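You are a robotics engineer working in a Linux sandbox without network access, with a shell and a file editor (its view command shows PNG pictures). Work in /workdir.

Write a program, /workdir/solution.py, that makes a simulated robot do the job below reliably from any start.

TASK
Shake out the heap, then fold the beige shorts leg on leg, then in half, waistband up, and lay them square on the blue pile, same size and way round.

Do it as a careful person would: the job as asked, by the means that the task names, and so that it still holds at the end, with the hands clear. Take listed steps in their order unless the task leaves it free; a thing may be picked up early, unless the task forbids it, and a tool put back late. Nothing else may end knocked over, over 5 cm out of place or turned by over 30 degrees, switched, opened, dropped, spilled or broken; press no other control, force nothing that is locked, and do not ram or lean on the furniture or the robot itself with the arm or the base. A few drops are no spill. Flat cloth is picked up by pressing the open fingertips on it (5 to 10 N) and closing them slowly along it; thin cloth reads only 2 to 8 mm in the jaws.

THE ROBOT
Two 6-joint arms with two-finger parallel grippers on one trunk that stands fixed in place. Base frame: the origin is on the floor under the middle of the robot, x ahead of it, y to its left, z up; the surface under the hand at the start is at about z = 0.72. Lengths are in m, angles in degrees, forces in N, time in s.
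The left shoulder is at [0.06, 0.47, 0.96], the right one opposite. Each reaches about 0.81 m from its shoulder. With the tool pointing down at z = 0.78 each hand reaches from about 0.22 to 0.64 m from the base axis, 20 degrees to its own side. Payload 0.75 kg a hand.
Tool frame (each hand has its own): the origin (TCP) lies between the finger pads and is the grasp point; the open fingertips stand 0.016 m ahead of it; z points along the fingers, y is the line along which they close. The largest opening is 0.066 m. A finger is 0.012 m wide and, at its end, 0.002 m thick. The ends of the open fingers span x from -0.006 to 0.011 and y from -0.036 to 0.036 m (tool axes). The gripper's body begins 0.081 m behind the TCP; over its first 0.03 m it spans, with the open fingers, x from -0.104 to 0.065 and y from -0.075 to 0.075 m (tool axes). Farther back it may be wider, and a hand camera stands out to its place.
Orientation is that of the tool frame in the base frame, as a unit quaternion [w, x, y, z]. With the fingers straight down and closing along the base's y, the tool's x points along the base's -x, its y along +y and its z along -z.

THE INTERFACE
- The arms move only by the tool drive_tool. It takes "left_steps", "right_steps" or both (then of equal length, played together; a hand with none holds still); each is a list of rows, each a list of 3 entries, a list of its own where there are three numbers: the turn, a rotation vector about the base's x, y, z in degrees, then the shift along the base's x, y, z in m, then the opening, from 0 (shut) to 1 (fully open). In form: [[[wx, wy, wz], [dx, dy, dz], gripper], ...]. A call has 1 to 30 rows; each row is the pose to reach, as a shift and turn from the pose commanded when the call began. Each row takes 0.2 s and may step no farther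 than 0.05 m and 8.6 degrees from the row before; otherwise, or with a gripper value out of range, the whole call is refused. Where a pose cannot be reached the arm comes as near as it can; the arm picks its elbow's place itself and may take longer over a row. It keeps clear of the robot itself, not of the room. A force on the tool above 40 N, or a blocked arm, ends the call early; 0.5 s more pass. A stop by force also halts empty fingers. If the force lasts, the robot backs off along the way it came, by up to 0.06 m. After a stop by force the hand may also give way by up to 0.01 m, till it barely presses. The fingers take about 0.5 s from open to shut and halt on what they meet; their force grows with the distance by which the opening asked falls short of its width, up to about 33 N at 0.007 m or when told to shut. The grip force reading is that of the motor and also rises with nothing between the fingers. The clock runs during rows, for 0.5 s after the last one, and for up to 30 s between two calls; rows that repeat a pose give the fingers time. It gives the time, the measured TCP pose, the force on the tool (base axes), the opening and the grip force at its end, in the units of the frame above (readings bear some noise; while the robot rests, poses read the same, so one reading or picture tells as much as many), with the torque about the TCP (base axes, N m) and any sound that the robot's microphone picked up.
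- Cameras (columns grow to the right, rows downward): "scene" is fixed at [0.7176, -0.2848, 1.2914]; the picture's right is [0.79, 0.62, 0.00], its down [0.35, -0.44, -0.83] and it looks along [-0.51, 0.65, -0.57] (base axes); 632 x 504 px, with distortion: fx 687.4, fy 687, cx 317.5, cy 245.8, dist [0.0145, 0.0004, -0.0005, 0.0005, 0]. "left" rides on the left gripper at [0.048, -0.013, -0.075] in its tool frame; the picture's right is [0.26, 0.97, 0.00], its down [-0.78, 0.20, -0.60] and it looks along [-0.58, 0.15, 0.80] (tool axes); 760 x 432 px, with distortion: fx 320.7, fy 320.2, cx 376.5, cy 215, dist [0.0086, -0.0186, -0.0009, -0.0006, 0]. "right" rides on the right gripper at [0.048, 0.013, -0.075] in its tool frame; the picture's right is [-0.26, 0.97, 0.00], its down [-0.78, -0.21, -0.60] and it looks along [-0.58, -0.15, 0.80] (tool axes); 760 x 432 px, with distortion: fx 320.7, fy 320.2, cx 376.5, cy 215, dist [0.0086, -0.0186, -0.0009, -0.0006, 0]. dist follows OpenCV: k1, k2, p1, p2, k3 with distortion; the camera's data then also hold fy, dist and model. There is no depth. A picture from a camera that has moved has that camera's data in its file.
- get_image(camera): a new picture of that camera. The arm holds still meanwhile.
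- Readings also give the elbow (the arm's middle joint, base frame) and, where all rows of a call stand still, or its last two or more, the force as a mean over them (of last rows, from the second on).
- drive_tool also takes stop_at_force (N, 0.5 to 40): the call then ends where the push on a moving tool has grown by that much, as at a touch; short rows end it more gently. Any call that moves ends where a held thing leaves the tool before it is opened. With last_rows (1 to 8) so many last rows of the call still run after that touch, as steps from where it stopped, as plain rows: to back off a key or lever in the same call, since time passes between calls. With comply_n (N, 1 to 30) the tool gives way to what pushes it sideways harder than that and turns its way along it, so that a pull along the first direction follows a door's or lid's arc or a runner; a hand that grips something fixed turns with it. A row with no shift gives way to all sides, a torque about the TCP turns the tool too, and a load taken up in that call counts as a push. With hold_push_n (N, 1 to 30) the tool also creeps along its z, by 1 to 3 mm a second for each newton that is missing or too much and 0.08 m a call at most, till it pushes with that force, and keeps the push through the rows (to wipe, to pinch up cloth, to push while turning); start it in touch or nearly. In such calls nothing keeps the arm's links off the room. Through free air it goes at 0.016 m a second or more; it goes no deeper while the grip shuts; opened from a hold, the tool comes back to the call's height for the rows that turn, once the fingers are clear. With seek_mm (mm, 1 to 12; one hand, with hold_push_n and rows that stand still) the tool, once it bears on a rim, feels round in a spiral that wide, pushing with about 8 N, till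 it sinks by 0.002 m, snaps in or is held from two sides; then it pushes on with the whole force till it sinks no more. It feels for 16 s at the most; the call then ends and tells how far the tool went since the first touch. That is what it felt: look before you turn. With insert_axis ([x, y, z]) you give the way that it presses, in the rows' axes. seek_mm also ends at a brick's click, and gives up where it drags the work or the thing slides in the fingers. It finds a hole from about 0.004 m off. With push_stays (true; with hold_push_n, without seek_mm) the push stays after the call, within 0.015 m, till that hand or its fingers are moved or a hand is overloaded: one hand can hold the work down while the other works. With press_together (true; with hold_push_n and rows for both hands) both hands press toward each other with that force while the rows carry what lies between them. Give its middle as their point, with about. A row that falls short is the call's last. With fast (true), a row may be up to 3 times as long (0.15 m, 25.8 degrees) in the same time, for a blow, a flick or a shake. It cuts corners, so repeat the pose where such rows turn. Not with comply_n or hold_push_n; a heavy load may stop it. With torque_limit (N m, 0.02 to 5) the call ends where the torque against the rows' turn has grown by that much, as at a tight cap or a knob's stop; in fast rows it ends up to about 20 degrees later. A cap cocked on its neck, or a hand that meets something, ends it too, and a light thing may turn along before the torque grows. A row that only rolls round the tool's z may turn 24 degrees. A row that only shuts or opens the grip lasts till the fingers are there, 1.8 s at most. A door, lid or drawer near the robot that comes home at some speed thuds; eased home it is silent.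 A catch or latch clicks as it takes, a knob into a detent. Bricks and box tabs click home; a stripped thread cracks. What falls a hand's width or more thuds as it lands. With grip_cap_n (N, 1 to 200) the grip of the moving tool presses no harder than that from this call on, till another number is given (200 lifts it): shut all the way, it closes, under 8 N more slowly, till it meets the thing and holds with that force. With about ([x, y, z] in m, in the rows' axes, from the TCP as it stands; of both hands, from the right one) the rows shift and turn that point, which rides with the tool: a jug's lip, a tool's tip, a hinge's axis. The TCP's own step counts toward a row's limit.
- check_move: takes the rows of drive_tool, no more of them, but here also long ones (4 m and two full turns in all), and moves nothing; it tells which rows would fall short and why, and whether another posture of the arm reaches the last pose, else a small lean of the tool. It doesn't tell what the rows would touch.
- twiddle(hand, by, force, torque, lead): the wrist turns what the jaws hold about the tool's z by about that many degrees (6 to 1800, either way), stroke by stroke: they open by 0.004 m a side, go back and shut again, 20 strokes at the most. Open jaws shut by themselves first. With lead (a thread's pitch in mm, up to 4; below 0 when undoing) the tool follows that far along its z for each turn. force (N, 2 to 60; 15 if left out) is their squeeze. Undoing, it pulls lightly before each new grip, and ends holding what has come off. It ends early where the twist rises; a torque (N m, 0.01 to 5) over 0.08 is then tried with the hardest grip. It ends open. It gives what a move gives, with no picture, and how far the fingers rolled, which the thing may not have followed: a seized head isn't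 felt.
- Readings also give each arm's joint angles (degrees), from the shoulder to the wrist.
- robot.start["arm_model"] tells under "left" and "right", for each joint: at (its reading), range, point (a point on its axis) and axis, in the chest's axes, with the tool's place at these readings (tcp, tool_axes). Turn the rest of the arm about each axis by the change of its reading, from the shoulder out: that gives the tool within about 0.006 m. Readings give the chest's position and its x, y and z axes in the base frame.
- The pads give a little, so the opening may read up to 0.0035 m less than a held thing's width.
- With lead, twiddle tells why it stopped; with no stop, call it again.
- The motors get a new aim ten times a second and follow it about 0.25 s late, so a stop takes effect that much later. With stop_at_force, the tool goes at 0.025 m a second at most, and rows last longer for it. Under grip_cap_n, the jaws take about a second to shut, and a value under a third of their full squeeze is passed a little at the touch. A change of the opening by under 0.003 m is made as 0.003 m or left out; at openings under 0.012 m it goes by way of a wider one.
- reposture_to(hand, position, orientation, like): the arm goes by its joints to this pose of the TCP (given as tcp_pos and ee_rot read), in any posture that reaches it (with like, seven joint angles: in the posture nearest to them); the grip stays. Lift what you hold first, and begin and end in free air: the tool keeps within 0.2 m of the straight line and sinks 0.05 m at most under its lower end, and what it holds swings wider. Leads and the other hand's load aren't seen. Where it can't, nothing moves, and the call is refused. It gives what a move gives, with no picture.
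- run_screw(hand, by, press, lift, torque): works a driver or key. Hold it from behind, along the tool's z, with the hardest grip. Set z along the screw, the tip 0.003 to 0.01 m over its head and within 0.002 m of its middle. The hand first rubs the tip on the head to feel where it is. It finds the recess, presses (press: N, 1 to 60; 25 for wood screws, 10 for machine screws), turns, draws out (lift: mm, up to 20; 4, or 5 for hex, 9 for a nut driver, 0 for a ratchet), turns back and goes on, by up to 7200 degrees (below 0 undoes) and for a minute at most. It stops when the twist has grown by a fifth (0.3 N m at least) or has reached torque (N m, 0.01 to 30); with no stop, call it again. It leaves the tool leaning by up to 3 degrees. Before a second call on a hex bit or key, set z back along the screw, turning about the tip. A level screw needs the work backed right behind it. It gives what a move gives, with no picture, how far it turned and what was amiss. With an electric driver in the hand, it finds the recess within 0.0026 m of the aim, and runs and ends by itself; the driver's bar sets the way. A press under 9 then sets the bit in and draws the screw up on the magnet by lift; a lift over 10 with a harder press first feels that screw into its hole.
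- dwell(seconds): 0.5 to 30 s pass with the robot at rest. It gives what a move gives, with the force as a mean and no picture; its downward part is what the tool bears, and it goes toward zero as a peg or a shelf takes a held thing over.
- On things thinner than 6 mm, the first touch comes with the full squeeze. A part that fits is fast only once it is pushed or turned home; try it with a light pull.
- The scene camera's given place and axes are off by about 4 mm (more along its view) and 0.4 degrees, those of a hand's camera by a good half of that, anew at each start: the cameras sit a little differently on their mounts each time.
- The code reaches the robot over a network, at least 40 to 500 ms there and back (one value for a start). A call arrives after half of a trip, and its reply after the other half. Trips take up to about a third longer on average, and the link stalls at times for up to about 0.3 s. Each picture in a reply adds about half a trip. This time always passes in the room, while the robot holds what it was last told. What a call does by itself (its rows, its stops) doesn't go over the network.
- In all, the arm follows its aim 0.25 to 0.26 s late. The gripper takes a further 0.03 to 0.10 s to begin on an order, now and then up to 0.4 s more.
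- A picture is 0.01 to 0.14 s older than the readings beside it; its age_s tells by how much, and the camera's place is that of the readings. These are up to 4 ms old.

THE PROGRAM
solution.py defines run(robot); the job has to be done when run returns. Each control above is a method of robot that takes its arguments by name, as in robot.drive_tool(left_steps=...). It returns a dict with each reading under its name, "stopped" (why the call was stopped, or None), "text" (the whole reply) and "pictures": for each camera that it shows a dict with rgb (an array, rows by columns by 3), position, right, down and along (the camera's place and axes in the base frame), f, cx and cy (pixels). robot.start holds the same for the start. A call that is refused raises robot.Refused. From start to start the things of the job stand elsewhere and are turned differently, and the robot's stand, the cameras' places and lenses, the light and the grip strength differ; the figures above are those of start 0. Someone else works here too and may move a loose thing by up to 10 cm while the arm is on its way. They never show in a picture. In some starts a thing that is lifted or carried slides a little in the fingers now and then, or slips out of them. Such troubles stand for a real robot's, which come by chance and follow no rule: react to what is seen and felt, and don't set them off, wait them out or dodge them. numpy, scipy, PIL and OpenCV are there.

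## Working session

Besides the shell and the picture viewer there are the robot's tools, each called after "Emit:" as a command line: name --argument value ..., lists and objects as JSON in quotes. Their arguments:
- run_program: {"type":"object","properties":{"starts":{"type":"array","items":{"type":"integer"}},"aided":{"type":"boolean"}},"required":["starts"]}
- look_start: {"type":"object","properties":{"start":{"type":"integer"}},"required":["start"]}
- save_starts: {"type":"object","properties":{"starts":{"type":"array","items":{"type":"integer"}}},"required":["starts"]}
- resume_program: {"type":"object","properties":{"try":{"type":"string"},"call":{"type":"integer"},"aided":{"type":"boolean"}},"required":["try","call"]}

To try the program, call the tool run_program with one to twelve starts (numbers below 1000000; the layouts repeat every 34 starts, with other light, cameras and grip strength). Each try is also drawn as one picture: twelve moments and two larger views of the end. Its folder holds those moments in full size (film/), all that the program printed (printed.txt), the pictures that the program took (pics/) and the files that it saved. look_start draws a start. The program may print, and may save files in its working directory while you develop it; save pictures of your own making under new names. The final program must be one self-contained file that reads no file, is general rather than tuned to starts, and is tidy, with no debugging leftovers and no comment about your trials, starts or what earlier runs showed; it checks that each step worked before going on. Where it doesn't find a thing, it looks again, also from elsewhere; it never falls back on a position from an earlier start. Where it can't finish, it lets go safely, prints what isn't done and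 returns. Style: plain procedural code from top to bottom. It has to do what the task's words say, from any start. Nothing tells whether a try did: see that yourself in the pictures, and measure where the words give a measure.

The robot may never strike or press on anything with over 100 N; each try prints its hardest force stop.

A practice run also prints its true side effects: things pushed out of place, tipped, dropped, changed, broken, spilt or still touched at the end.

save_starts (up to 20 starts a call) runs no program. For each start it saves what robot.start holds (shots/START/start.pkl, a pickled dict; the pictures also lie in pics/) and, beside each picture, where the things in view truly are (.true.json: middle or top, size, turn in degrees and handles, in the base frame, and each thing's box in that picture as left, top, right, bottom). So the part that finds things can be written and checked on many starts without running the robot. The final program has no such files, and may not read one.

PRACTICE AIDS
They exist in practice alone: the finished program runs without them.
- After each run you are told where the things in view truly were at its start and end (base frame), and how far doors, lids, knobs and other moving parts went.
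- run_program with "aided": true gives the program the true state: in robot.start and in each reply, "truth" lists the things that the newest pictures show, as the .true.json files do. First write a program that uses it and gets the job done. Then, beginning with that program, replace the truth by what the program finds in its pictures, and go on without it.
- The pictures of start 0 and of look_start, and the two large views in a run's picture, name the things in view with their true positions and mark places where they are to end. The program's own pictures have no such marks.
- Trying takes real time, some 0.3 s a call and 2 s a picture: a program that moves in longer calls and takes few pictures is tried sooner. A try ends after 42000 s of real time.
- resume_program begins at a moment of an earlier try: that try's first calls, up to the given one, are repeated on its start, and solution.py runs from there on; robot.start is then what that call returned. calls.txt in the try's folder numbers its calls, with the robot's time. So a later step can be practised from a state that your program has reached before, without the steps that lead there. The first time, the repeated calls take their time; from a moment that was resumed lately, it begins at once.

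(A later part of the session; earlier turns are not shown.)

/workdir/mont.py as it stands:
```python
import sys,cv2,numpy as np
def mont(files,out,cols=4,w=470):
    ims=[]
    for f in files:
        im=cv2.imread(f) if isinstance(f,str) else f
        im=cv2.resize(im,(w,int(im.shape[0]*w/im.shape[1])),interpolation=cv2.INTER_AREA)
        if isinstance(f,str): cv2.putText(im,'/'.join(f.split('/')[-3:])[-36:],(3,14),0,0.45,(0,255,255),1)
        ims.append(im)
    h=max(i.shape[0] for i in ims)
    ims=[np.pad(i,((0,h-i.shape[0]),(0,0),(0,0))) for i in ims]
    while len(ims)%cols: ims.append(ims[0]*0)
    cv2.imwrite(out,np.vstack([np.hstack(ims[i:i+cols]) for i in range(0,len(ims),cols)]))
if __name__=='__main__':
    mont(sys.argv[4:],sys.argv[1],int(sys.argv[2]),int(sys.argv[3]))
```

```bash
cd /workdir; mkdir -p dev; cat > dev/lib0.py <<'E'
import time, pickle
import numpy as np, cv2
from scipy.spatial.transform import Rotation as Rot, Slerp
TABLE=0.72
SH={'left':np.array([0.06,0.47,0.96]),'right':np.array([0.06,-0.47,0.96])}
S={}
def q2r(q): return Rot.from_quat([q[1],q[2],q[3],q[0]])
def r2q(r):
    q=r.as_quat(); return [float(q[3]),float(q[0]),float(q[1]),float(q[2])]
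DOWN=q2r([0,0,1,0])
def orient(yaw=0,tilt=0,tdir=None):
    if tdir is None: tdir=yaw
    a=np.radians(tdir)
    return Rot.from_rotvec(np.radians(tilt)*np.array([np.sin(a),-np.cos(a),0]))*Rot.from_euler('z',yaw,degrees=True)*DOWN
def azim(h,p): return np.degrees(np.arctan2(p[1]-SH[h][1],p[0]-SH[h][0]))
def init(robot):
    S['robot']=robot; S['last']=robot.start; S['log']=[]
    for h in SH:
        S[h]=[np.array(robot.start[h+'_tcp_pos']),q2r(robot.start[h+'_ee_rot']),1.0 if robot.start[h+'_width']>0.03 else 0.0]
def pos(h): return np.array(S['last'][h+'_tcp_pos'])
def rot(h): return q2r(S['last'][h+'_ee_rot'])
def report(tag,hands=SH):
    r=S['last']
    for h in hands:
        print(tag,'t=%.1f'%r['time_s'],h,'cmd',np.round(S[h][0],3),'err',np.round((pos(h)-S[h][0])*1000).astype(int),'rerr',np.round(np.degrees((rot(h)*S[h][1].inv()).as_rotvec()),1),'F',r[h+'_force'],'w',r[h+'_width'],'g',r[h+'_grasp_force'],'q',r[h+'_joint angles'],r['stopped'] or '')
def truth():
    for t in S['last'].get('truth',[]) or []:
        if isinstance(t,dict) and t['name'].startswith('beige'): print('   TRUTH',{k:v for k,v in t.items() if k not in('name','box')})
def move(left=None,right=None,step=0.04,turn=8,hold=0,**kw):
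    """left/right: list of (pos,rot,grip) waypoints, None entries keep"""
    ways={h:w for h,w in (('left',left),('right',right)) if w is not None}
    ways={h:(w if isinstance(w,list) else [w]) for h,w in ways.items()}
    cur={h:list(S[h]) for h in ways}; path={h:[] for h in ways}
    for k in range(len(next(iter(ways.values())))):
        tg={h:[cur[h][i] if ways[h][k][i] is None else ways[h][k][i] for i in range(3)] for h in ways}
        n=1
        for h in ways:
            tg[h][0]=np.array(tg[h][0],float)
            n=max(n,np.linalg.norm(tg[h][0]-cur[h][0])/step,np.degrees((tg[h][1]*cur[h][1].inv()).magnitude())/turn, ways[h][k][3] if len(ways[h][k])>3 else 1)
        n=int(np.ceil(n-1e-9))
        for h in ways:
            rv=(tg[h][1]*cur[h][1].inv()).as_rotvec()
            for i in range(1,n+1):
                s=i/n
                path[h].append([cur[h][0]+(tg[h][0]-cur[h][0])*s,Rot.from_rotvec(rv*s)*cur[h][1],cur[h][2]+(tg[h][2]-cur[h][2])*s])
        cur=tg
    for h in ways: path[h]+=[path[h][-1]]*hold
    N=len(next(iter(path.values())))
    for a in range(0,N,30):
        args={h+'_steps':[[np.degrees((p[1]*S[h][1].inv()).as_rotvec()).tolist(),(p[0]-S[h][0]).tolist(),float(np.clip(p[2],0,1))] for p in path[h][a:a+30]] for h in ways}
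        r=S['robot'].drive_tool(**args,**kw); S['last']=r
        for h in ways: S[h]=list(path[h][a:a+30][-1])
        if r['stopped']:
            print('STOPPED',r['stopped']); print(r['text'][:600])
            for h in ways: S[h][0]=pos(h); S[h][1]=rot(h)
            break
    return r
def snap(c):
    r=S['robot'].get_image(camera=c)
    if 'truth' in r: S['last']['truth']=r['truth']
    return r['pictures'][c]
E
cat > dev/e1.py <<'E'
def run(robot):
    init(robot); t0=time.time()
    print(robot.start.get('truth'))
    r=move(left=([0.40,0.45,1.15],orient(0,-30),1),right=([0.36,-0.15,1.12],orient(45,-20),1))
    print(r['text']); print(r.keys(), r['pictures'].keys(), time.time()-t0)
    report('a')
    r=robot.get_image(camera='left'); print(r['text'],r.keys(),time.time()-t0)
    snap('right');snap('scene')
    move(left=([0.42,0.54,1.0],orient(0,-30),1),right=([0.30,-0.35,1.15],orient(20,-20),1)); report('b')
    snap('left');snap('right')
    move(left=([0.38,0.2,1.08],orient(-40,-20),1)); report('c')
    snap('left')
    move(left=([0.33,0.25,1.25],orient(-40,0),1)); report('d')
    snap('left')
    print(robot.check_move(left_steps=[[[0,0,0],[0.3,-0.3,0],1]])['text'])
    print(robot.check_move(left_steps=[[[0,0,0],[0.3,-0.3,0],1]]))
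    print(time.time()-t0)
E
cat dev/lib0.py dev/e1.py > solution.py
```

```text
(no output)
```

Emit:
run_program --starts '[0]' --aided true

```text
start 0: the program ran to its end; ended at 8 s after 13 calls; force stops 0; side effects: none; picture: runs/004_start0/film.png
truly, at the start (base frame, m): beige shorts middle [0.449, 0.131, 0.753], its own corners (two of the hem, then the upper outer ends) [[0.403, 0.141, 0.721], [0.412, 0.012, 0.721], [0.517, 0.013, 0.726], [0.542, 0.161, 0.722]], the middle of its top edge [0.469, 0.055, 0.721], 18% lying open; folded blue shorts middle [0.417, 0.541, 0.752], turned -74.0 degrees; folded blue shorts middle [0.42, 0.548, 0.736], turned -77.0 degrees; pile board middle [0.419, 0.547, 0.724], turned -76.0 degrees; work basket middle [0.552, -0.249, 0.765], turned -9.0 degrees
truly, at the end (base frame, m): beige shorts middle [0.449, 0.131, 0.753], its own corners (two of the hem, then the upper outer ends) [[0.403, 0.141, 0.721], [0.412, 0.012, 0.721], [0.517, 0.013, 0.726], [0.542, 0.161, 0.722]], the middle of its top edge [0.469, 0.055, 0.721], 18% lying open; work basket middle [0.552, -0.249, 0.765], turned -9.0 degrees
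 of", 'chest position', 'chest axes', 'truth', 'pictures']) dict_keys([]) 3.7457985877990723
a t=1.6 left cmd [0.4  0.45 1.15] err [ 28 -30 -49] rerr [ 0.1 -8.4  0.1] F [-10.4, 1.4, -6.6] w 0.0661 g 0.1 q [6.5, 18.2, 0.0, 60.2, 2.7, 123.0, 7.5] 
a t=1.6 right cmd [ 0.36 -0.15  1.12] err [ -2  46 -51] rerr [  3.1  -5.8 -15.2] F [-14.9, -16.7, -9.7] w 0.0661 g 0.0 q [49.4, 39.9, 0.0, 28.2, 4.3, 124.8, 21.7] 
taken dict_keys(['stopped', 'text', 'taken', 'truth', 'pictures']) 4.822336673736572
b t=3.8 left cmd [0.42 0.54 1.  ] err [ 27 -31 -43] rerr [-0.3 -9.1  0.1] F [2.3, -0.5, 5.1] w 0.0661 g 0.1 q [-5.1, 22.2, 0.0, 81.6, -1.4, 97.1, -5.0] 
b t=3.8 right cmd [ 0.3  -0.35  1.15] err [  1  47 -49] rerr [  0.   -6.2 -14.7] F [11.0, 6.5, 5.0] w 0.0661 g 0.1 q [31.4, -3.9, 0.0, 87.9, 5.2, 109.1, 27.4] 
c t=6.4 left cmd [0.38 0.2  1.08] err [ 25 -28 -48] rerr [-5.5 -6.1 -0.2] F [-13.5, 11.2, -6.5] w 0.0661 g 0.1 q [40.7, 29.2, 0.0, 54.2, 0.5, 108.4, 0.6] 
c t=6.4 right cmd [ 0.3  -0.35  1.15] err [ -1  46 -49] rerr [ -0.1  -6.2 -14.9] F [8.6, 5.7, 3.8] w 0.0661 g 0.1 q [31.4, -4.0, 0.0, 88.2, 5.2, 109.1, 27.6] 
d t=8.1 left cmd [0.33 0.25 1.25] err [ 30 -33 -54] rerr [-5.  -5.4 -0.2] F [-0.3, -1.9, -5.3] w 0.0661 g 0.1 q [39.9, 9.0, 0.0, 51.7, 0.5, 112.0, -0.2] 
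d t=8.1 right cmd [ 0.3  -0.35  1.15] err [ -1  46 -49] rerr [ -0.1  -6.2 -14.9] F [7.7, 4.7, 4.2] w 0.0661 g 0.0 q [31.4, -4.1, 0.0, 88.2, 5.2, 109.1, 27.6] 
left hand would fall short: row 1 (row 1: joint 5 at its end (1 is at the shoulder); short by 0.367 m and 0.0 degrees; no clear posture reaches the last pose from here)
{'stopped': None, 'text': 'left hand would fall short: row 1 (row 1: joint 5 at its end (1 is at the shoulder); short by 0.367 m and 0.0 degrees; no clear posture reaches the last pose from here)', 'left hand would fall short': 'row 1 (row 1: joint 5 at its end (1 is at the shoulder); short by 0.367 m and 0.0 degrees; no clear posture reaches the last pose from here)', 'truth': [{'name': 'beige shorts', 'centre': [0.449, 0.131, 0.753], 'corners': [[0.356, 0.205, 0.754], [0.411, -0.018, 0.722], [0.53, 0.007, 0.723], [0.503, 0.236, 0.721]], 'top_z': 0.835, 'own_corners': [[0.403, 0.141, 0.721], [0.412, 0.012, 0.721], [0.517, 0.013, 0.726], [0.542, 0.161, 0.722]], 'lies_open': 0.18, 'neck': [0.469, 0.055, 0.721]}, {'name': 'work basket', 'centre': [0.552, -0.249, 0.765], 'size': [0.29, 0.22, 0.09], 'yaw': -9.0, 'tilt': 0, 'foot_top_z': [0.72, 0.81]}], 'pictures': {}}
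21.637603044509888
```

```bash
cd /workdir; ls -R runs/004_start0; cat runs/004_start0/calls.txt | cut -c1-300; head -40 runs/004_start0/printed.txt | cut -c1-700
```

```text
runs/004_start0:
calls.txt
film
film.png
pics
printed.txt
solution.py

runs/004_start0/film:
00_0s.png
01_0s.png
02_2s.png
03_2s.png
04_2s.png
05_2s.png
06_8s.png
07_8s.png
08_8s.png
09_8s.png
10_8s.png
11_8s.png

runs/004_start0/pics:
000_left.json
000_left.png
000_right.json
000_right.png
000_scene.json
000_scene.png
002_left.json
002_left.png
003_right.json
003_right.png
004_scene.json
004_scene.png
006_left.json
006_left.png
007_right.json
007_right.png
009_left.json
009_left.png
012_left.json
012_left.png
1 1.6 s drive_tool
2 1.7 s get_image
3 1.8 s get_image
4 1.9 s get_image
5 3.8 s drive_tool
6 3.9 s get_image
7 4.0 s get_image
8 6.4 s drive_tool
9 6.5 s get_image
10 8.1 s drive_tool
11 8.2 s get_image
12 8.3 s check_move
13 8.4 s check_move
[{'name': 'beige shorts', 'centre': [0.449, 0.131, 0.753], 'corners': [[0.356, 0.205, 0.754], [0.411, -0.018, 0.722], [0.53, 0.007, 0.723], [0.503, 0.236, 0.721]], 'top_z': 0.835, 'own_corners': [[0.403, 0.141, 0.721], [0.412, 0.012, 0.721], [0.517, 0.013, 0.726], [0.542, 0.161, 0.722]], 'lies_open': 0.18, 'neck': [0.469, 0.055, 0.721]}, {'name': 'folded blue shorts', 'centre': [0.417, 0.541, 0.752], 'size': [0.317, 0.278, 0.016], 'yaw': -74.0, 'tilt': 0, 'foot_top_z': [0.744, 0.76]}, {'name': 'folded blue shorts', 'centre': [0.42, 0.548, 0.736], 'size': [0.317, 0.278, 0.016], 'yaw': -77.0, 'tilt': 0, 'foot_top_z': [0.728, 0.744]}, {'name': 'pile board', 'centre': [0.419, 0.547, 0.724], 'siz
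time_s: 1.6
left_tcp_pos: [0.4283, 0.4205, 1.1008]
left_ee_rot: [-0.187, -0.001, 0.982, 0.001]
left_force: [-10.4, 1.4, -6.6]
left_torque: [0.0, -0.2, 0.07]
left_width: 0.0661
left_grasp_force: 0.1
left_joint angles: [6.5, 18.2, 0.0, 60.2, 2.7, 123.0, 7.5]
left_elbow: [0.209, 0.453, 1.226]
right_tcp_pos: [0.3579, -0.1039, 1.0692]
right_ee_rot: [-0.111, -0.254, 0.96, -0.039]
right_force: [-14.9, -16.7, -9.7]
right_torque: [0.26, -0.34, -0.09]
right_width: 0.0661
right_grasp_force: 0.0
right_joint angles: [49.4, 39.9, 0.0, 28.2, 4.3, 124.8, 21.7]
right_elbow: [0.2149, -0.2891, 1.152]
right hand out of reach, approached as far as the arm can: row 5 (row 5: joint 5 at its end (1 is at the shoulder); short by 0.009 m and 2.0 degrees)
left joints allow a turn about the tool's z of: [180.0, -160.0]
right joints allow a turn about the tool's z of: [150.0, -190.0]
chest position: [-0.0001, -0.0, 0.9599]
chest axes: [[1.0, 0.0, 0.0], [0.0, 1.0, 0.0], [0.0, 0.0, 1.0]]
dict_keys(['stopped', 'text', 'time_s', 'left_tcp_pos', 'left_ee_rot', 'left_force', 'left_torque', 'left_width', 'left_grasp_force', 'left_joint angles', 'left_elbow', 'right_tcp_pos', 'right_ee_rot', 'right_force', 'right_torque', 'right_width', 'right_grasp_force', 'right_joint angles', 'right_elbow', 'right hand out of reach, approached as far as the arm can', "left joints allow a turn about the tool's z of", "right joints allow a turn about the tool's z of", 'chest position', 'chest axes', 'truth', 'pictures']) dict_keys([]) 3.7457985877990723
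a t=1.6 left cmd [0.4  0.45 1.15] err [ 28 -30 -49] rerr [ 0.1 -8.4  0.1] F [-10.4, 1.4, -6.6] w 0.0661 g 0.1 q [6.5, 18.2, 0.0, 60.2, 2.7, 123.0, 7.5] 
a t=1.6 right cmd [ 0.36 -0.15  1.12] err [ -2  46 -51] rerr [  3.1  -5.8 -15.2] F [-14.9, -16.7, -9.7] w 0.0661 g 0.0 q [49.4, 39.9, 0.0, 28.2, 4.3, 124.8, 21.7] 
taken dict_keys(['stopped', 'text', 'taken', 'truth', 'pictures']) 4.822336673736572
b t=3.8 left cmd [0.42 0.54 1.  ] err [ 27 -31 -43] rerr [-0.3 -9.1  0.1] F [2.3, -0.5, 5.1] w 0.0661 g 0.1 q [-5.1, 22.2, 0.0, 81.6, -1.4, 97.1, -5.0] 
b t=3.8 right cmd [ 0.3  -0.35  1.15] err [  1  47 -49] rerr [  0.   -6.2 -14.7] F [11.0, 6.5, 5.0] w 0.0661 g 0.1 q [31.4, -3.9, 0.0, 87.9, 5.2, 109.1, 27.4] 
c t=6.4 left cmd [0.38 0.2  1.08] err [ 25 -28 -48] rerr [-5.5 -6.1 -0.2] F [-13.5, 11.2, -6.5] w 0.0661 g 0.1 q [40.7, 29.2, 0.0, 54.2, 0.5, 108.4, 0.6] 
c t=6.4 right cmd [ 0.3  -0.35  1.15] err [ -1  46 -49] rerr [ -0.1  -6.2 -14.9] F [8.6, 5.7, 3.8] w 0.0661 g 0.1 q [31.4, -4.0, 0.0, 88.2, 5.2, 109.1, 27.6] 
d t=8.1 left cmd [0.33 0.25 1.25] err [ 30 -33 -54] rerr [-5.  -5.4 -0.2] F [-0.3, -1.9, -5.3] w 0.0661 g 0.1 q [39.9, 9.0, 0.0, 51.7, 0.5, 112.0, -0.2] 
d t=8.1 right cmd [ 0.3  -0.35  1.15] err [ -1  46 -49] rerr [ -0.1  -6.2 -14.9] F [7.7, 4.7, 4.2] w 0.0661 g 0.0 q [31.4, -4.1, 0.0, 88.2, 5.2, 109.1, 27.6] 
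left hand would fall short: row 1 (row 1: joint 5 at its end (1 is at the shoulder); short by 0.367 m and 0.0 degrees; no clear posture reaches the last pose from here)
{'stopped': None, 'text': 'left hand would fall short: row 1 (row 1: joint 5 at its end (1 is at the shoulder); short by 0.367 m and 0.0 degrees; no clear posture reaches the last pose from here)', 'left hand would fall short': 'row 1 (row 1: joint 5 at its end (1 is at the shoulder); short by 0.367 m and 0.0 degrees; no clear posture reaches the last pose from here)', 'truth': [{'name': 'beige shorts', 'centre': [0.449, 0.131, 0.753], 'corners': [[0.356, 0.205, 0.754], [0.411, -0.018, 0.722], [0.53, 0.007, 0.723], [0.503, 0.236, 0.721]], 'top_z': 0.835, 'own_corners': [[0.403, 0.141, 0.721], [0.412, 0.012, 0.721], [0.517, 0.013, 0.726], [0.542, 0.161, 0.722]], 'lies_open': 0.18, 'neck': [0.
21.637603044509888
```

View /workdir/runs/004_start0/film.png

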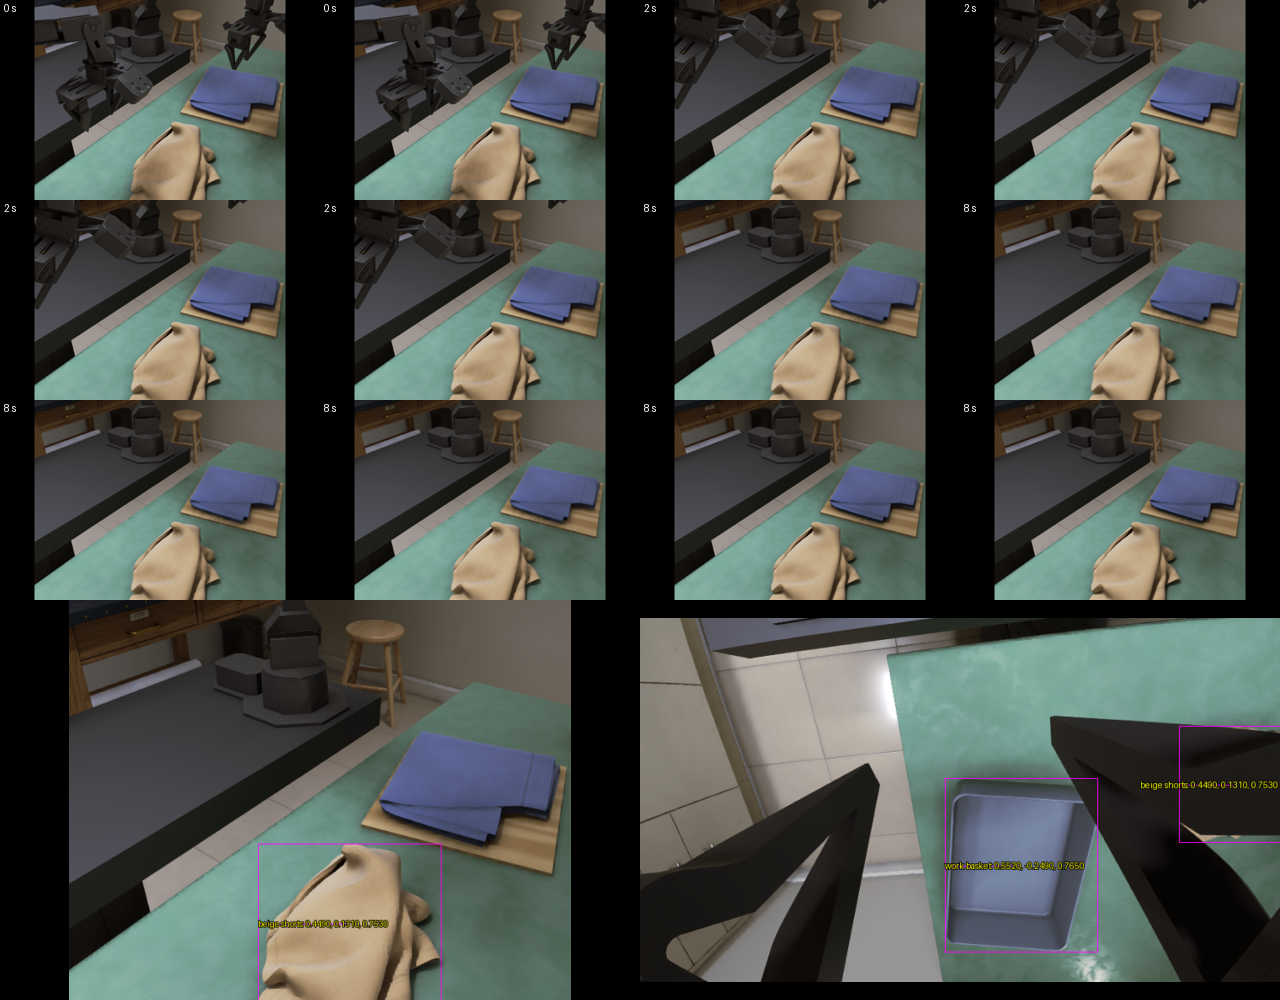

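```bash
cd /workdir; P=runs/004_start0/pics; python3 mont.py tmp/a.png 2 760 $P/002_left.png $P/003_right.png $P/006_left.png $P/007_right.png $P/009_left.png $P/012_left.png
```

```text
(no output)
```

View /workdir/tmp/a.png

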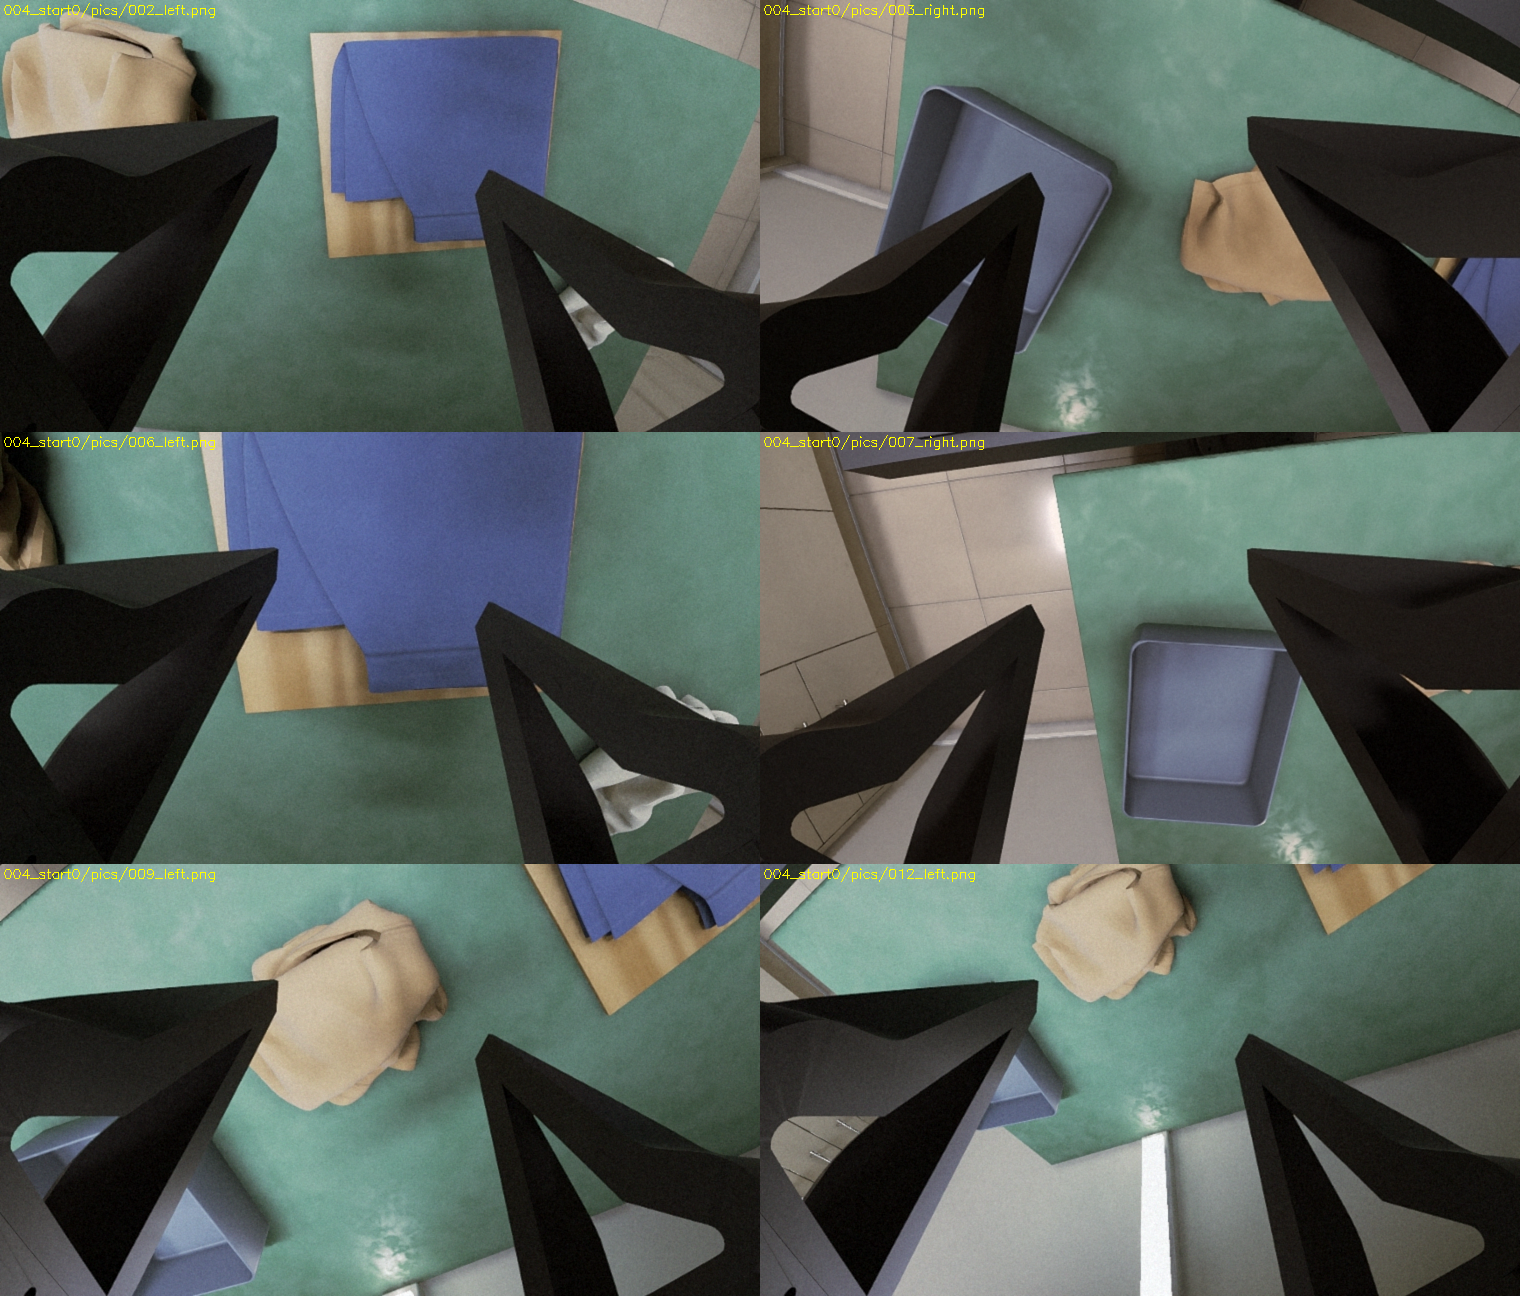

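```bash
cd /workdir; cat > dev/u.py <<'E'
import json,cv2,numpy as np,glob,sys
sys.path.insert(0,'/workdir')
from mont import mont
def load(p):
    p=p.replace('.png','').replace('.json','')
    c=json.load(open(p+'.json'))
    for k in('position','right','down','along','dist'): c[k]=np.array(c[k],float)
    c['rgb']=cv2.imread(p+'.png')[:,:,::-1].copy()
    return c
def proj(c,P):
    P=np.asarray(P,float);d=P-c['position']
    z=np.maximum(d@c['along'],1e-4);x=d@c['right']/z;y=d@c['down']/z
    k1,k2,p1,p2,k3=c['dist'];r=np.minimum(x*x+y*y,2.5);g=1+k1*r+k2*r*r+k3*r**3
    return np.stack([c['cx']+c['f']*(x*g+2*p1*x*y+p2*(r+2*x*x)),c['cy']+c['fy']*(y*g+p1*(r+2*y*y)+2*p2*x*y)],-1)
def unproj(c,uv,z):
    K=np.array([[c['f'],0,c['cx']],[0,c['fy'],c['cy']],[0,0,1]])
    n=cv2.undistortPoints(np.array(uv,float).reshape(-1,1,2),K,c['dist']).reshape(-1,2)
    d=n[:,:1]*c['right']+n[:,1:]*c['down']+c['along']
    return c['position']+d*((z-c['position'][2])/d[:,2])[:,None]
def ortho(c,z=0.72,x0=0.1,x1=1.0,y0=-0.6,y1=1.1,s=0.002,grid=True):
    X,Y=np.meshgrid(np.arange(x1,x0,-s),np.arange(y1,y0,-s),indexing='ij')
    uv=proj(c,np.stack([X,Y,X*0+z],-1)).astype(np.float32)
    im=cv2.remap(c['rgb'][:,:,::-1],uv[...,0],uv[...,1],cv2.INTER_LINEAR)
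    if grid:
        for x in np.arange(np.ceil(x0*10),x1*10):
            for y in np.arange(np.ceil(y0*10),y1*10):
                cv2.drawMarker(im,(int(round((y1-y/10)/s)),int(round((x1-x/10)/s))),(0,0,255),0,5)
            cv2.putText(im,'%.1f'%(x/10),(0,int((x1-x/10)/s)),0,0.4,(0,255,255))
        for y in np.arange(np.ceil(y0*10),y1*10): cv2.putText(im,'%.1f'%(y/10),(int((y1-y/10)/s)-8,im.shape[0]-4),0,0.4,(0,255,255))
    return im
E
python3 -c "
import sys;sys.path.insert(0,'dev')
from u import *
P='runs/004_start0/pics/'
mont([ortho(load(P+f)) for f in ['002_left','003_right','004_scene','007_right','009_left','012_left']],'tmp/a.png',2,850)
"
```

```text
(no output)
```

View /workdir/tmp/a.png

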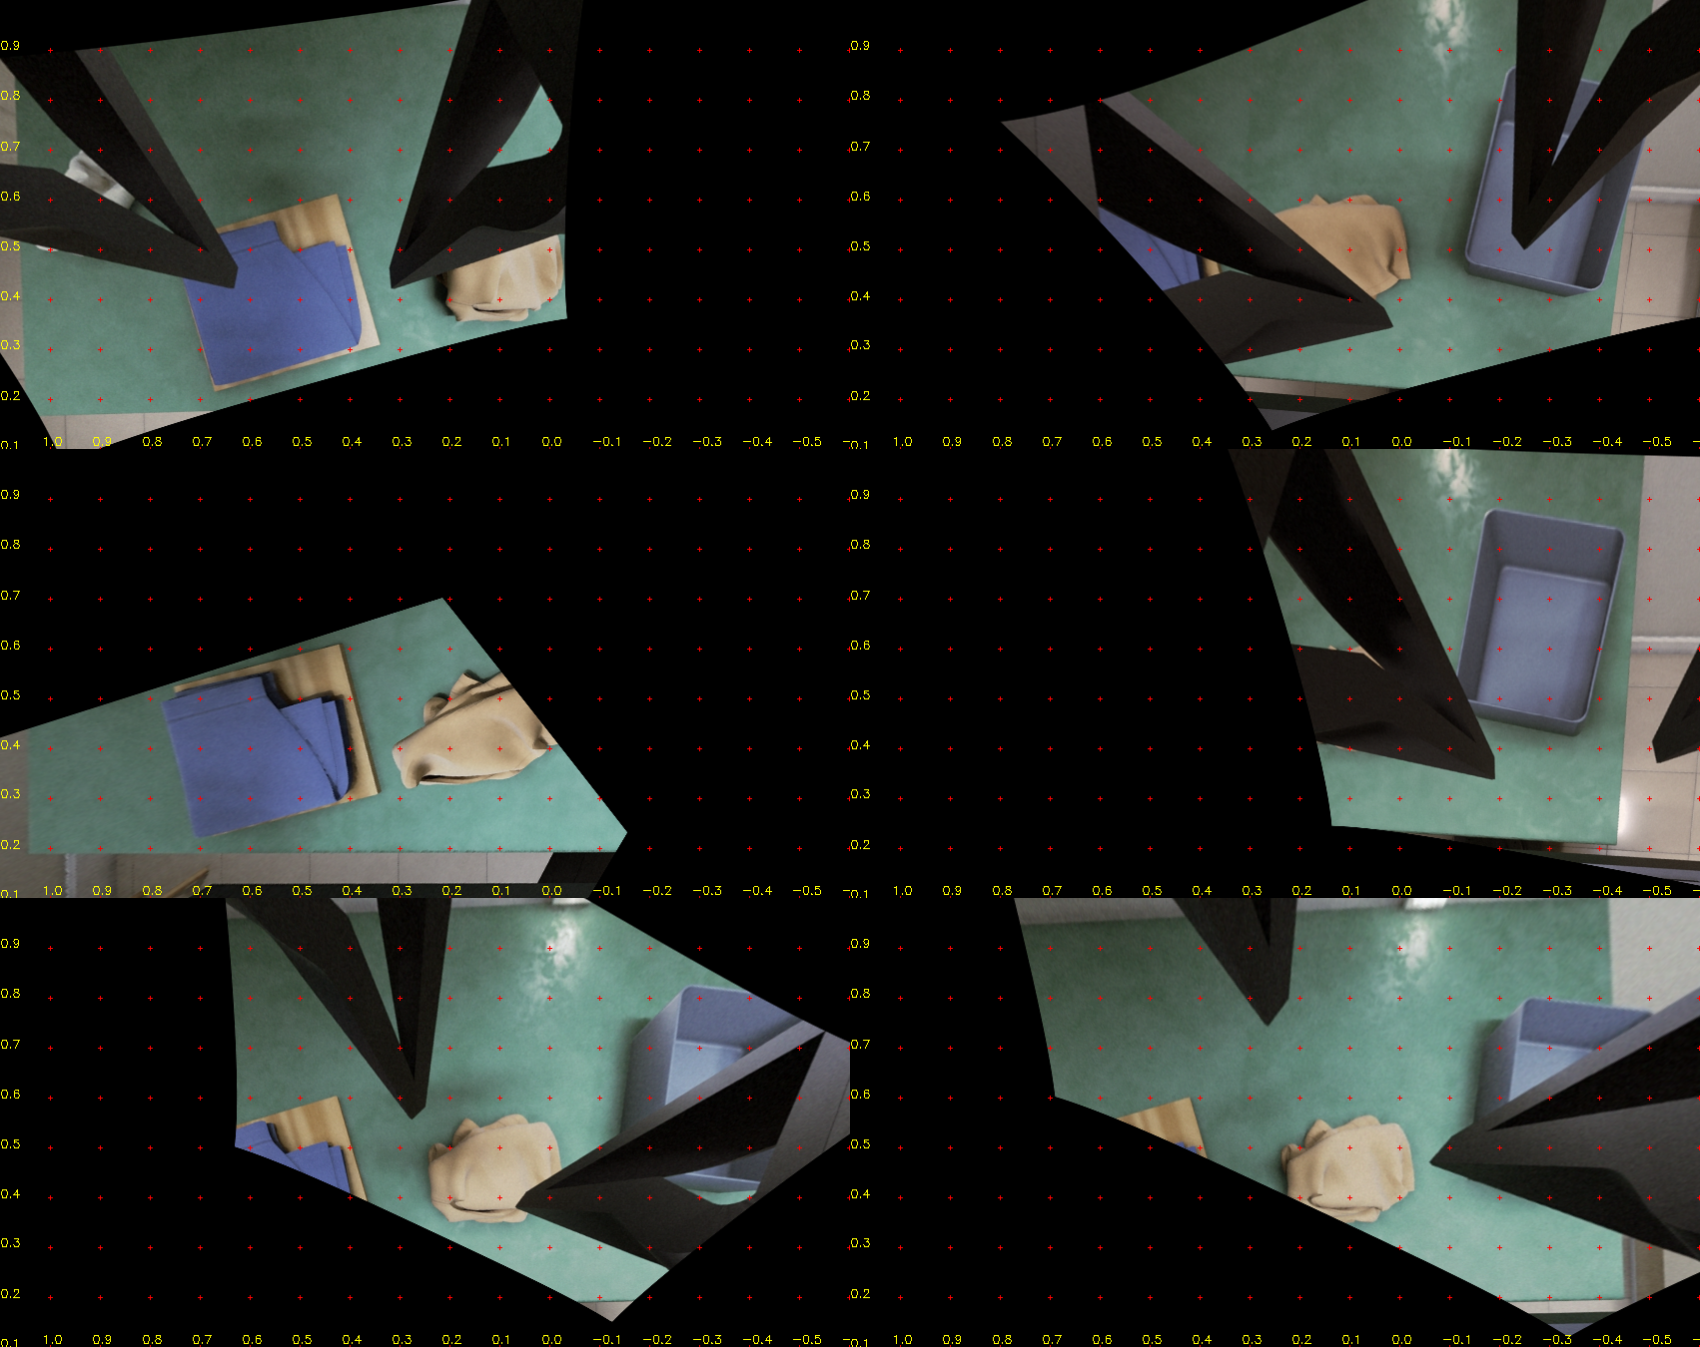

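```bash
cd /workdir; cat >> dev/lib0.py <<'E'
def ik(h,p,R):
    """joint angles (pan, lift, elbow, roll, pitch, twist) or None; pan as azimuth"""
    M=R.as_matrix(); w=np.asarray(p)-0.2*M[:,2]-SH[h]
    pan=np.arctan2(w[1],w[0]); r=np.hypot(w[0],w[1]); d=np.hypot(r,w[2]); a,b=0.3059,0.30
    if d>a+b-0.002: return None
    bend=np.pi-np.arccos((a*a+b*b-d*d)/(2*a*b))
    up=np.arctan2(r,w[2])-np.arccos((a*a+d*d-b*b)/(2*a*d))
    F=Rot.from_euler('ZY',[pan,up+bend])
    e=(F.inv()*R).as_euler('ZYZ',degrees=True)
    if abs(e[0])>100: e=np.array([e[0]-np.sign(e[0])*180,-e[1],e[2]-np.sign(e[2])*180])
    return np.array([np.degrees(pan),np.degrees(up)-11.3,np.degrees(bend)+11.3,*e])
def ok(h,p,R):
    q=ik(h,p,R)
    return q is not None and -100<q[1]<68 and q[2]<170 and -100<q[4]<122 and abs(q[5])<172
E
python3 - <<'E'
import sys;sys.path.insert(0,'dev')
from lib0 import *
print(ik('left',[0.4283, 0.4205, 1.1008],q2r([-0.187, -0.001, 0.982, 0.001])),[6.5, 18.2, 0.0, 60.2, 2.7, 123.0, 7.5])
print(ik('right',[0.3579, -0.1039, 1.0692],q2r([-0.111, -0.254, 0.96, -0.039])),[49.4, 39.9, 0.0, 28.2, 4.3, 124.8, 21.7])
for tilt in (-30,-15,0,15,30,45,60,75,90):
    print(tilt,[ (z,max([r for r in np.arange(0.1,0.9,0.01) if ok('left',[0.06+r,0.47,z],orient(0,tilt))],default=0).__round__(2).__float__()) for z in (0.735,0.8,0.9,1.0,1.1,1.2,1.3,1.4,1.5)])
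E
python3 - <<'E'
import re
s=open('/workdir/dev/lib0.py').read()
s=s.replace("""        if r['stopped']:
            print('STOPPED',r['stopped']); print(r['text'][:600])""","""        short=[(k,v) for k,v in r.items() if 'reach' in k]
        if r['stopped'] or short:
            print('STOPPED',r['stopped'],short)""")
open('/workdir/dev/lib0.py','w').write(s)
E
cat > dev/e2.py <<'E'
def run(robot):
    init(robot); t0=time.time()
    p=np.array([0.43,0.15,0.9]); a=azim('left',p)
    move(left=(p,orient(a,0),1),right=([0.30,-0.30,1.1],orient(70,35,60),1)); report('a')
    move(left=([0.43,0.15,0.78],None,1)); report('down',['left']); print(time.time()-t0)
    snap('left'); snap('scene')
    move(left=(None,None,0,4),hold=2); report('shut',['left']); print(time.time()-t0)
    move(left=([0.43,0.15,1.0],None,0)); report('up',['left']); print(time.time()-t0)
    snap('right');snap('scene');truth()
    move(left=([0.43,0.15,1.35],orient(a,60),0)); report('up',['left']); print(time.time()-t0)
    snap('right');snap('left');snap('scene');truth()
    print(time.time()-t0)
E
cat dev/lib0.py dev/e2.py > solution.py
```

```text
[ -6.43352262  18.23643582  60.0986727   -2.70903494 123.08500273
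  -7.59990094] [6.5, 18.2, 0.0, 60.2, 2.7, 123.0, 7.5]
[ 49.37689301  40.02987181  27.94051407   4.2893804  125.01141755
  21.7990759 ] [49.4, 39.9, 0.0, 28.2, 4.3, 124.8, 21.7]
-30 [(0.735, 0.48), (0.8, 0.49), (0.9, 0.48), (1.0, 0.42), (1.1, 0.24), (1.2, 0.0), (1.3, 0.0), (1.4, 0.0), (1.5, 0.0)]
-15 [(0.735, 0.53), (0.8, 0.54), (0.9, 0.53), (1.0, 0.5), (1.1, 0.41), (1.2, 0.0), (1.3, 0.0), (1.4, 0.0), (1.5, 0.0)]
0 [(0.735, 0.58), (0.8, 0.6), (0.9, 0.58), (1.0, 0.55), (1.1, 0.49), (1.2, 0.37), (1.3, 0.0), (1.4, 0.0), (1.5, 0.0)]
15 [(0.735, 0.63), (0.8, 0.65), (0.9, 0.64), (1.0, 0.6), (1.1, 0.55), (1.2, 0.47), (1.3, 0.0), (1.4, 0.0), (1.5, 0.0)]
30 [(0.735, 0.68), (0.8, 0.69), (0.9, 0.69), (1.0, 0.66), (1.1, 0.61), (1.2, 0.54), (1.3, 0.41), (1.4, 0.0), (1.5, 0.0)]
45 [(0.735, 0.7), (0.8, 0.73), (0.9, 0.73), (1.0, 0.71), (1.1, 0.67), (1.2, 0.6), (1.3, 0.5), (1.4, 0.3), (1.5, 0.0)]
60 [(0.735, 0.71), (0.8, 0.75), (0.9, 0.77), (1.0, 0.76), (1.1, 0.72), (1.2, 0.67), (1.3, 0.58), (1.4, 0.44), (1.5, 0.0)]
75 [(0.735, 0.68), (0.8, 0.74), (0.9, 0.78), (1.0, 0.79), (1.1, 0.76), (1.2, 0.72), (1.3, 0.65), (1.4, 0.54), (1.5, 0.31)]
90 [(0.735, 0.6), (0.8, 0.7), (0.9, 0.77), (1.0, 0.8), (1.1, 0.78), (1.2, 0.75), (1.3, 0.69), (1.4, 0.61), (1.5, 0.47)]
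```

Emit:
run_program --starts '[0]' --aided true

```text
start 0: the program ran to its end; ended at 12 s after 12 calls; force stops 0; side effects: shorts is still touched; picture: runs/005_start0/film.png
truly, at the start (base frame, m): beige shorts middle [0.449, 0.131, 0.753], its own corners (two of the hem, then the upper outer ends) [[0.403, 0.141, 0.721], [0.412, 0.012, 0.721], [0.517, 0.013, 0.726], [0.542, 0.161, 0.722]], the middle of its top edge [0.469, 0.055, 0.721], 18% lying open; folded blue shorts middle [0.417, 0.541, 0.752], turned -74.0 degrees; folded blue shorts middle [0.42, 0.548, 0.736], turned -77.0 degrees; pile board middle [0.419, 0.547, 0.724], turned -76.0 degrees; work basket middle [0.552, -0.249, 0.765], turned -9.0 degrees
truly, at the end (base frame, m): beige shorts middle [0.462, 0.115, 1.221], its own corners (two of the hem, then the upper outer ends) [[0.435, 0.201, 0.928], [0.42, 0.035, 1.184], [0.474, 0.033, 1.198], [0.519, 0.099, 1.132]], the middle of its top edge [0.457, 0.055, 1.224], 10% lying open; work basket middle [0.552, -0.249, 0.765], turned -9.0 degrees
a t=2.6 left cmd [0.43 0.15 0.9 ] err [-3  4  1] rerr [-0.1  0.3  0.1] F [-10.3, 9.1, 0.6] w 0.0661 g 0.1 q [40.7, 29.4, 0.0, 78.3, 0.3, 72.5, -0.2] 
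a t=2.6 right cmd [ 0.3 -0.3  1.1] err [3 1 6] rerr [-0.1  1.3  0.5] F [6.5, 3.1, 4.2] w 0.0661 g 0.0 q [20.6, -29.7, 0.0, 115.6, 23.7, 68.6, -53.3] 
down t=3.8 left cmd [0.43 0.15 0.78] err [1 0 7] rerr [-0.7 -0.3 -0.1] F [1.3, -1.4, 5.7] w 0.0661 g 0.0 q [40.7, 39.7, 0.0, 83.9, 0.3, 55.8, -0.5] 
17.285574436187744
shut t=7.1 left cmd [0.43 0.15 0.78] err [0 0 5] rerr [-0.8 -0.3 -0.5] F [-1.0, 1.0, 5.9] w 0.0088 g 33.3 q [40.7, 39.8, 0.0, 84.1, 0.5, 55.4, -1.0] 
106.67197561264038
up t=8.9 left cmd [0.43 0.15 1.  ] err [  1   1 -17] rerr [ 0.8  1.5 -0.4] F [2.2, -1.4, -8.2] w 0.0081 g 33.2 q [40.5, 28.6, 0.0, 63.6, 0.4, 89.5, -0.7] 
150.8762412071228
   TRUTH {'centre': [0.441, 0.144, 0.863], 'corners': [[0.378, 0.218, 0.867], [0.4, 0.035, 0.817], [0.511, 0.066, 0.846], [0.486, 0.251, 0.721]], 'top_z': 1.0, 'own_corners': [[0.403, 0.142, 0.721], [0.403, 0.05, 0.802], [0.465, 0.068, 0.807], [0.504, 0.136, 0.756]], 'lies_open': 0.12, 'neck': [0.442, 0.082, 0.842]}
up t=11.5 left cmd [0.43 0.15 1.35] err [ 7 -4 -8] rerr [ 1.   1.  -0.3] F [-5.7, 5.9, -12.1] w 0.0079 g 32.2 q [40.5, 7.9, 0.0, 41.1, 0.5, 72.4, -0.6] 
203.66330933570862
   TRUTH {'centre': [0.462, 0.115, 1.221], 'corners': [[0.385, 0.183, 0.969], [0.406, 0.025, 1.196], [0.522, 0.029, 1.251], [0.526, 0.147, 1.155]], 'top_z': 1.37, 'own_corners': [[0.436, 0.2, 0.927], [0.419, 0.037, 1.183], [0.472, 0.035, 1.197], [0.519, 0.1, 1.132]], 'lies_open': 0.1, 'neck': [0.456, 0.057, 1.224]}
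212.90740656852722
```

```bash
cd /workdir; P=runs/005_start0/pics; ls $P; python3 mont.py tmp/a.png 3 630 $(ls $P/*.png | tail -n +4)
```

```text
000_left.json
000_left.png
000_right.json
000_right.png
000_scene.json
000_scene.png
003_left.json
003_left.png
004_scene.json
004_scene.png
007_right.json
007_right.png
008_scene.json
008_scene.png
010_right.json
010_right.png
011_left.json
011_left.png
012_scene.json
012_scene.png
```

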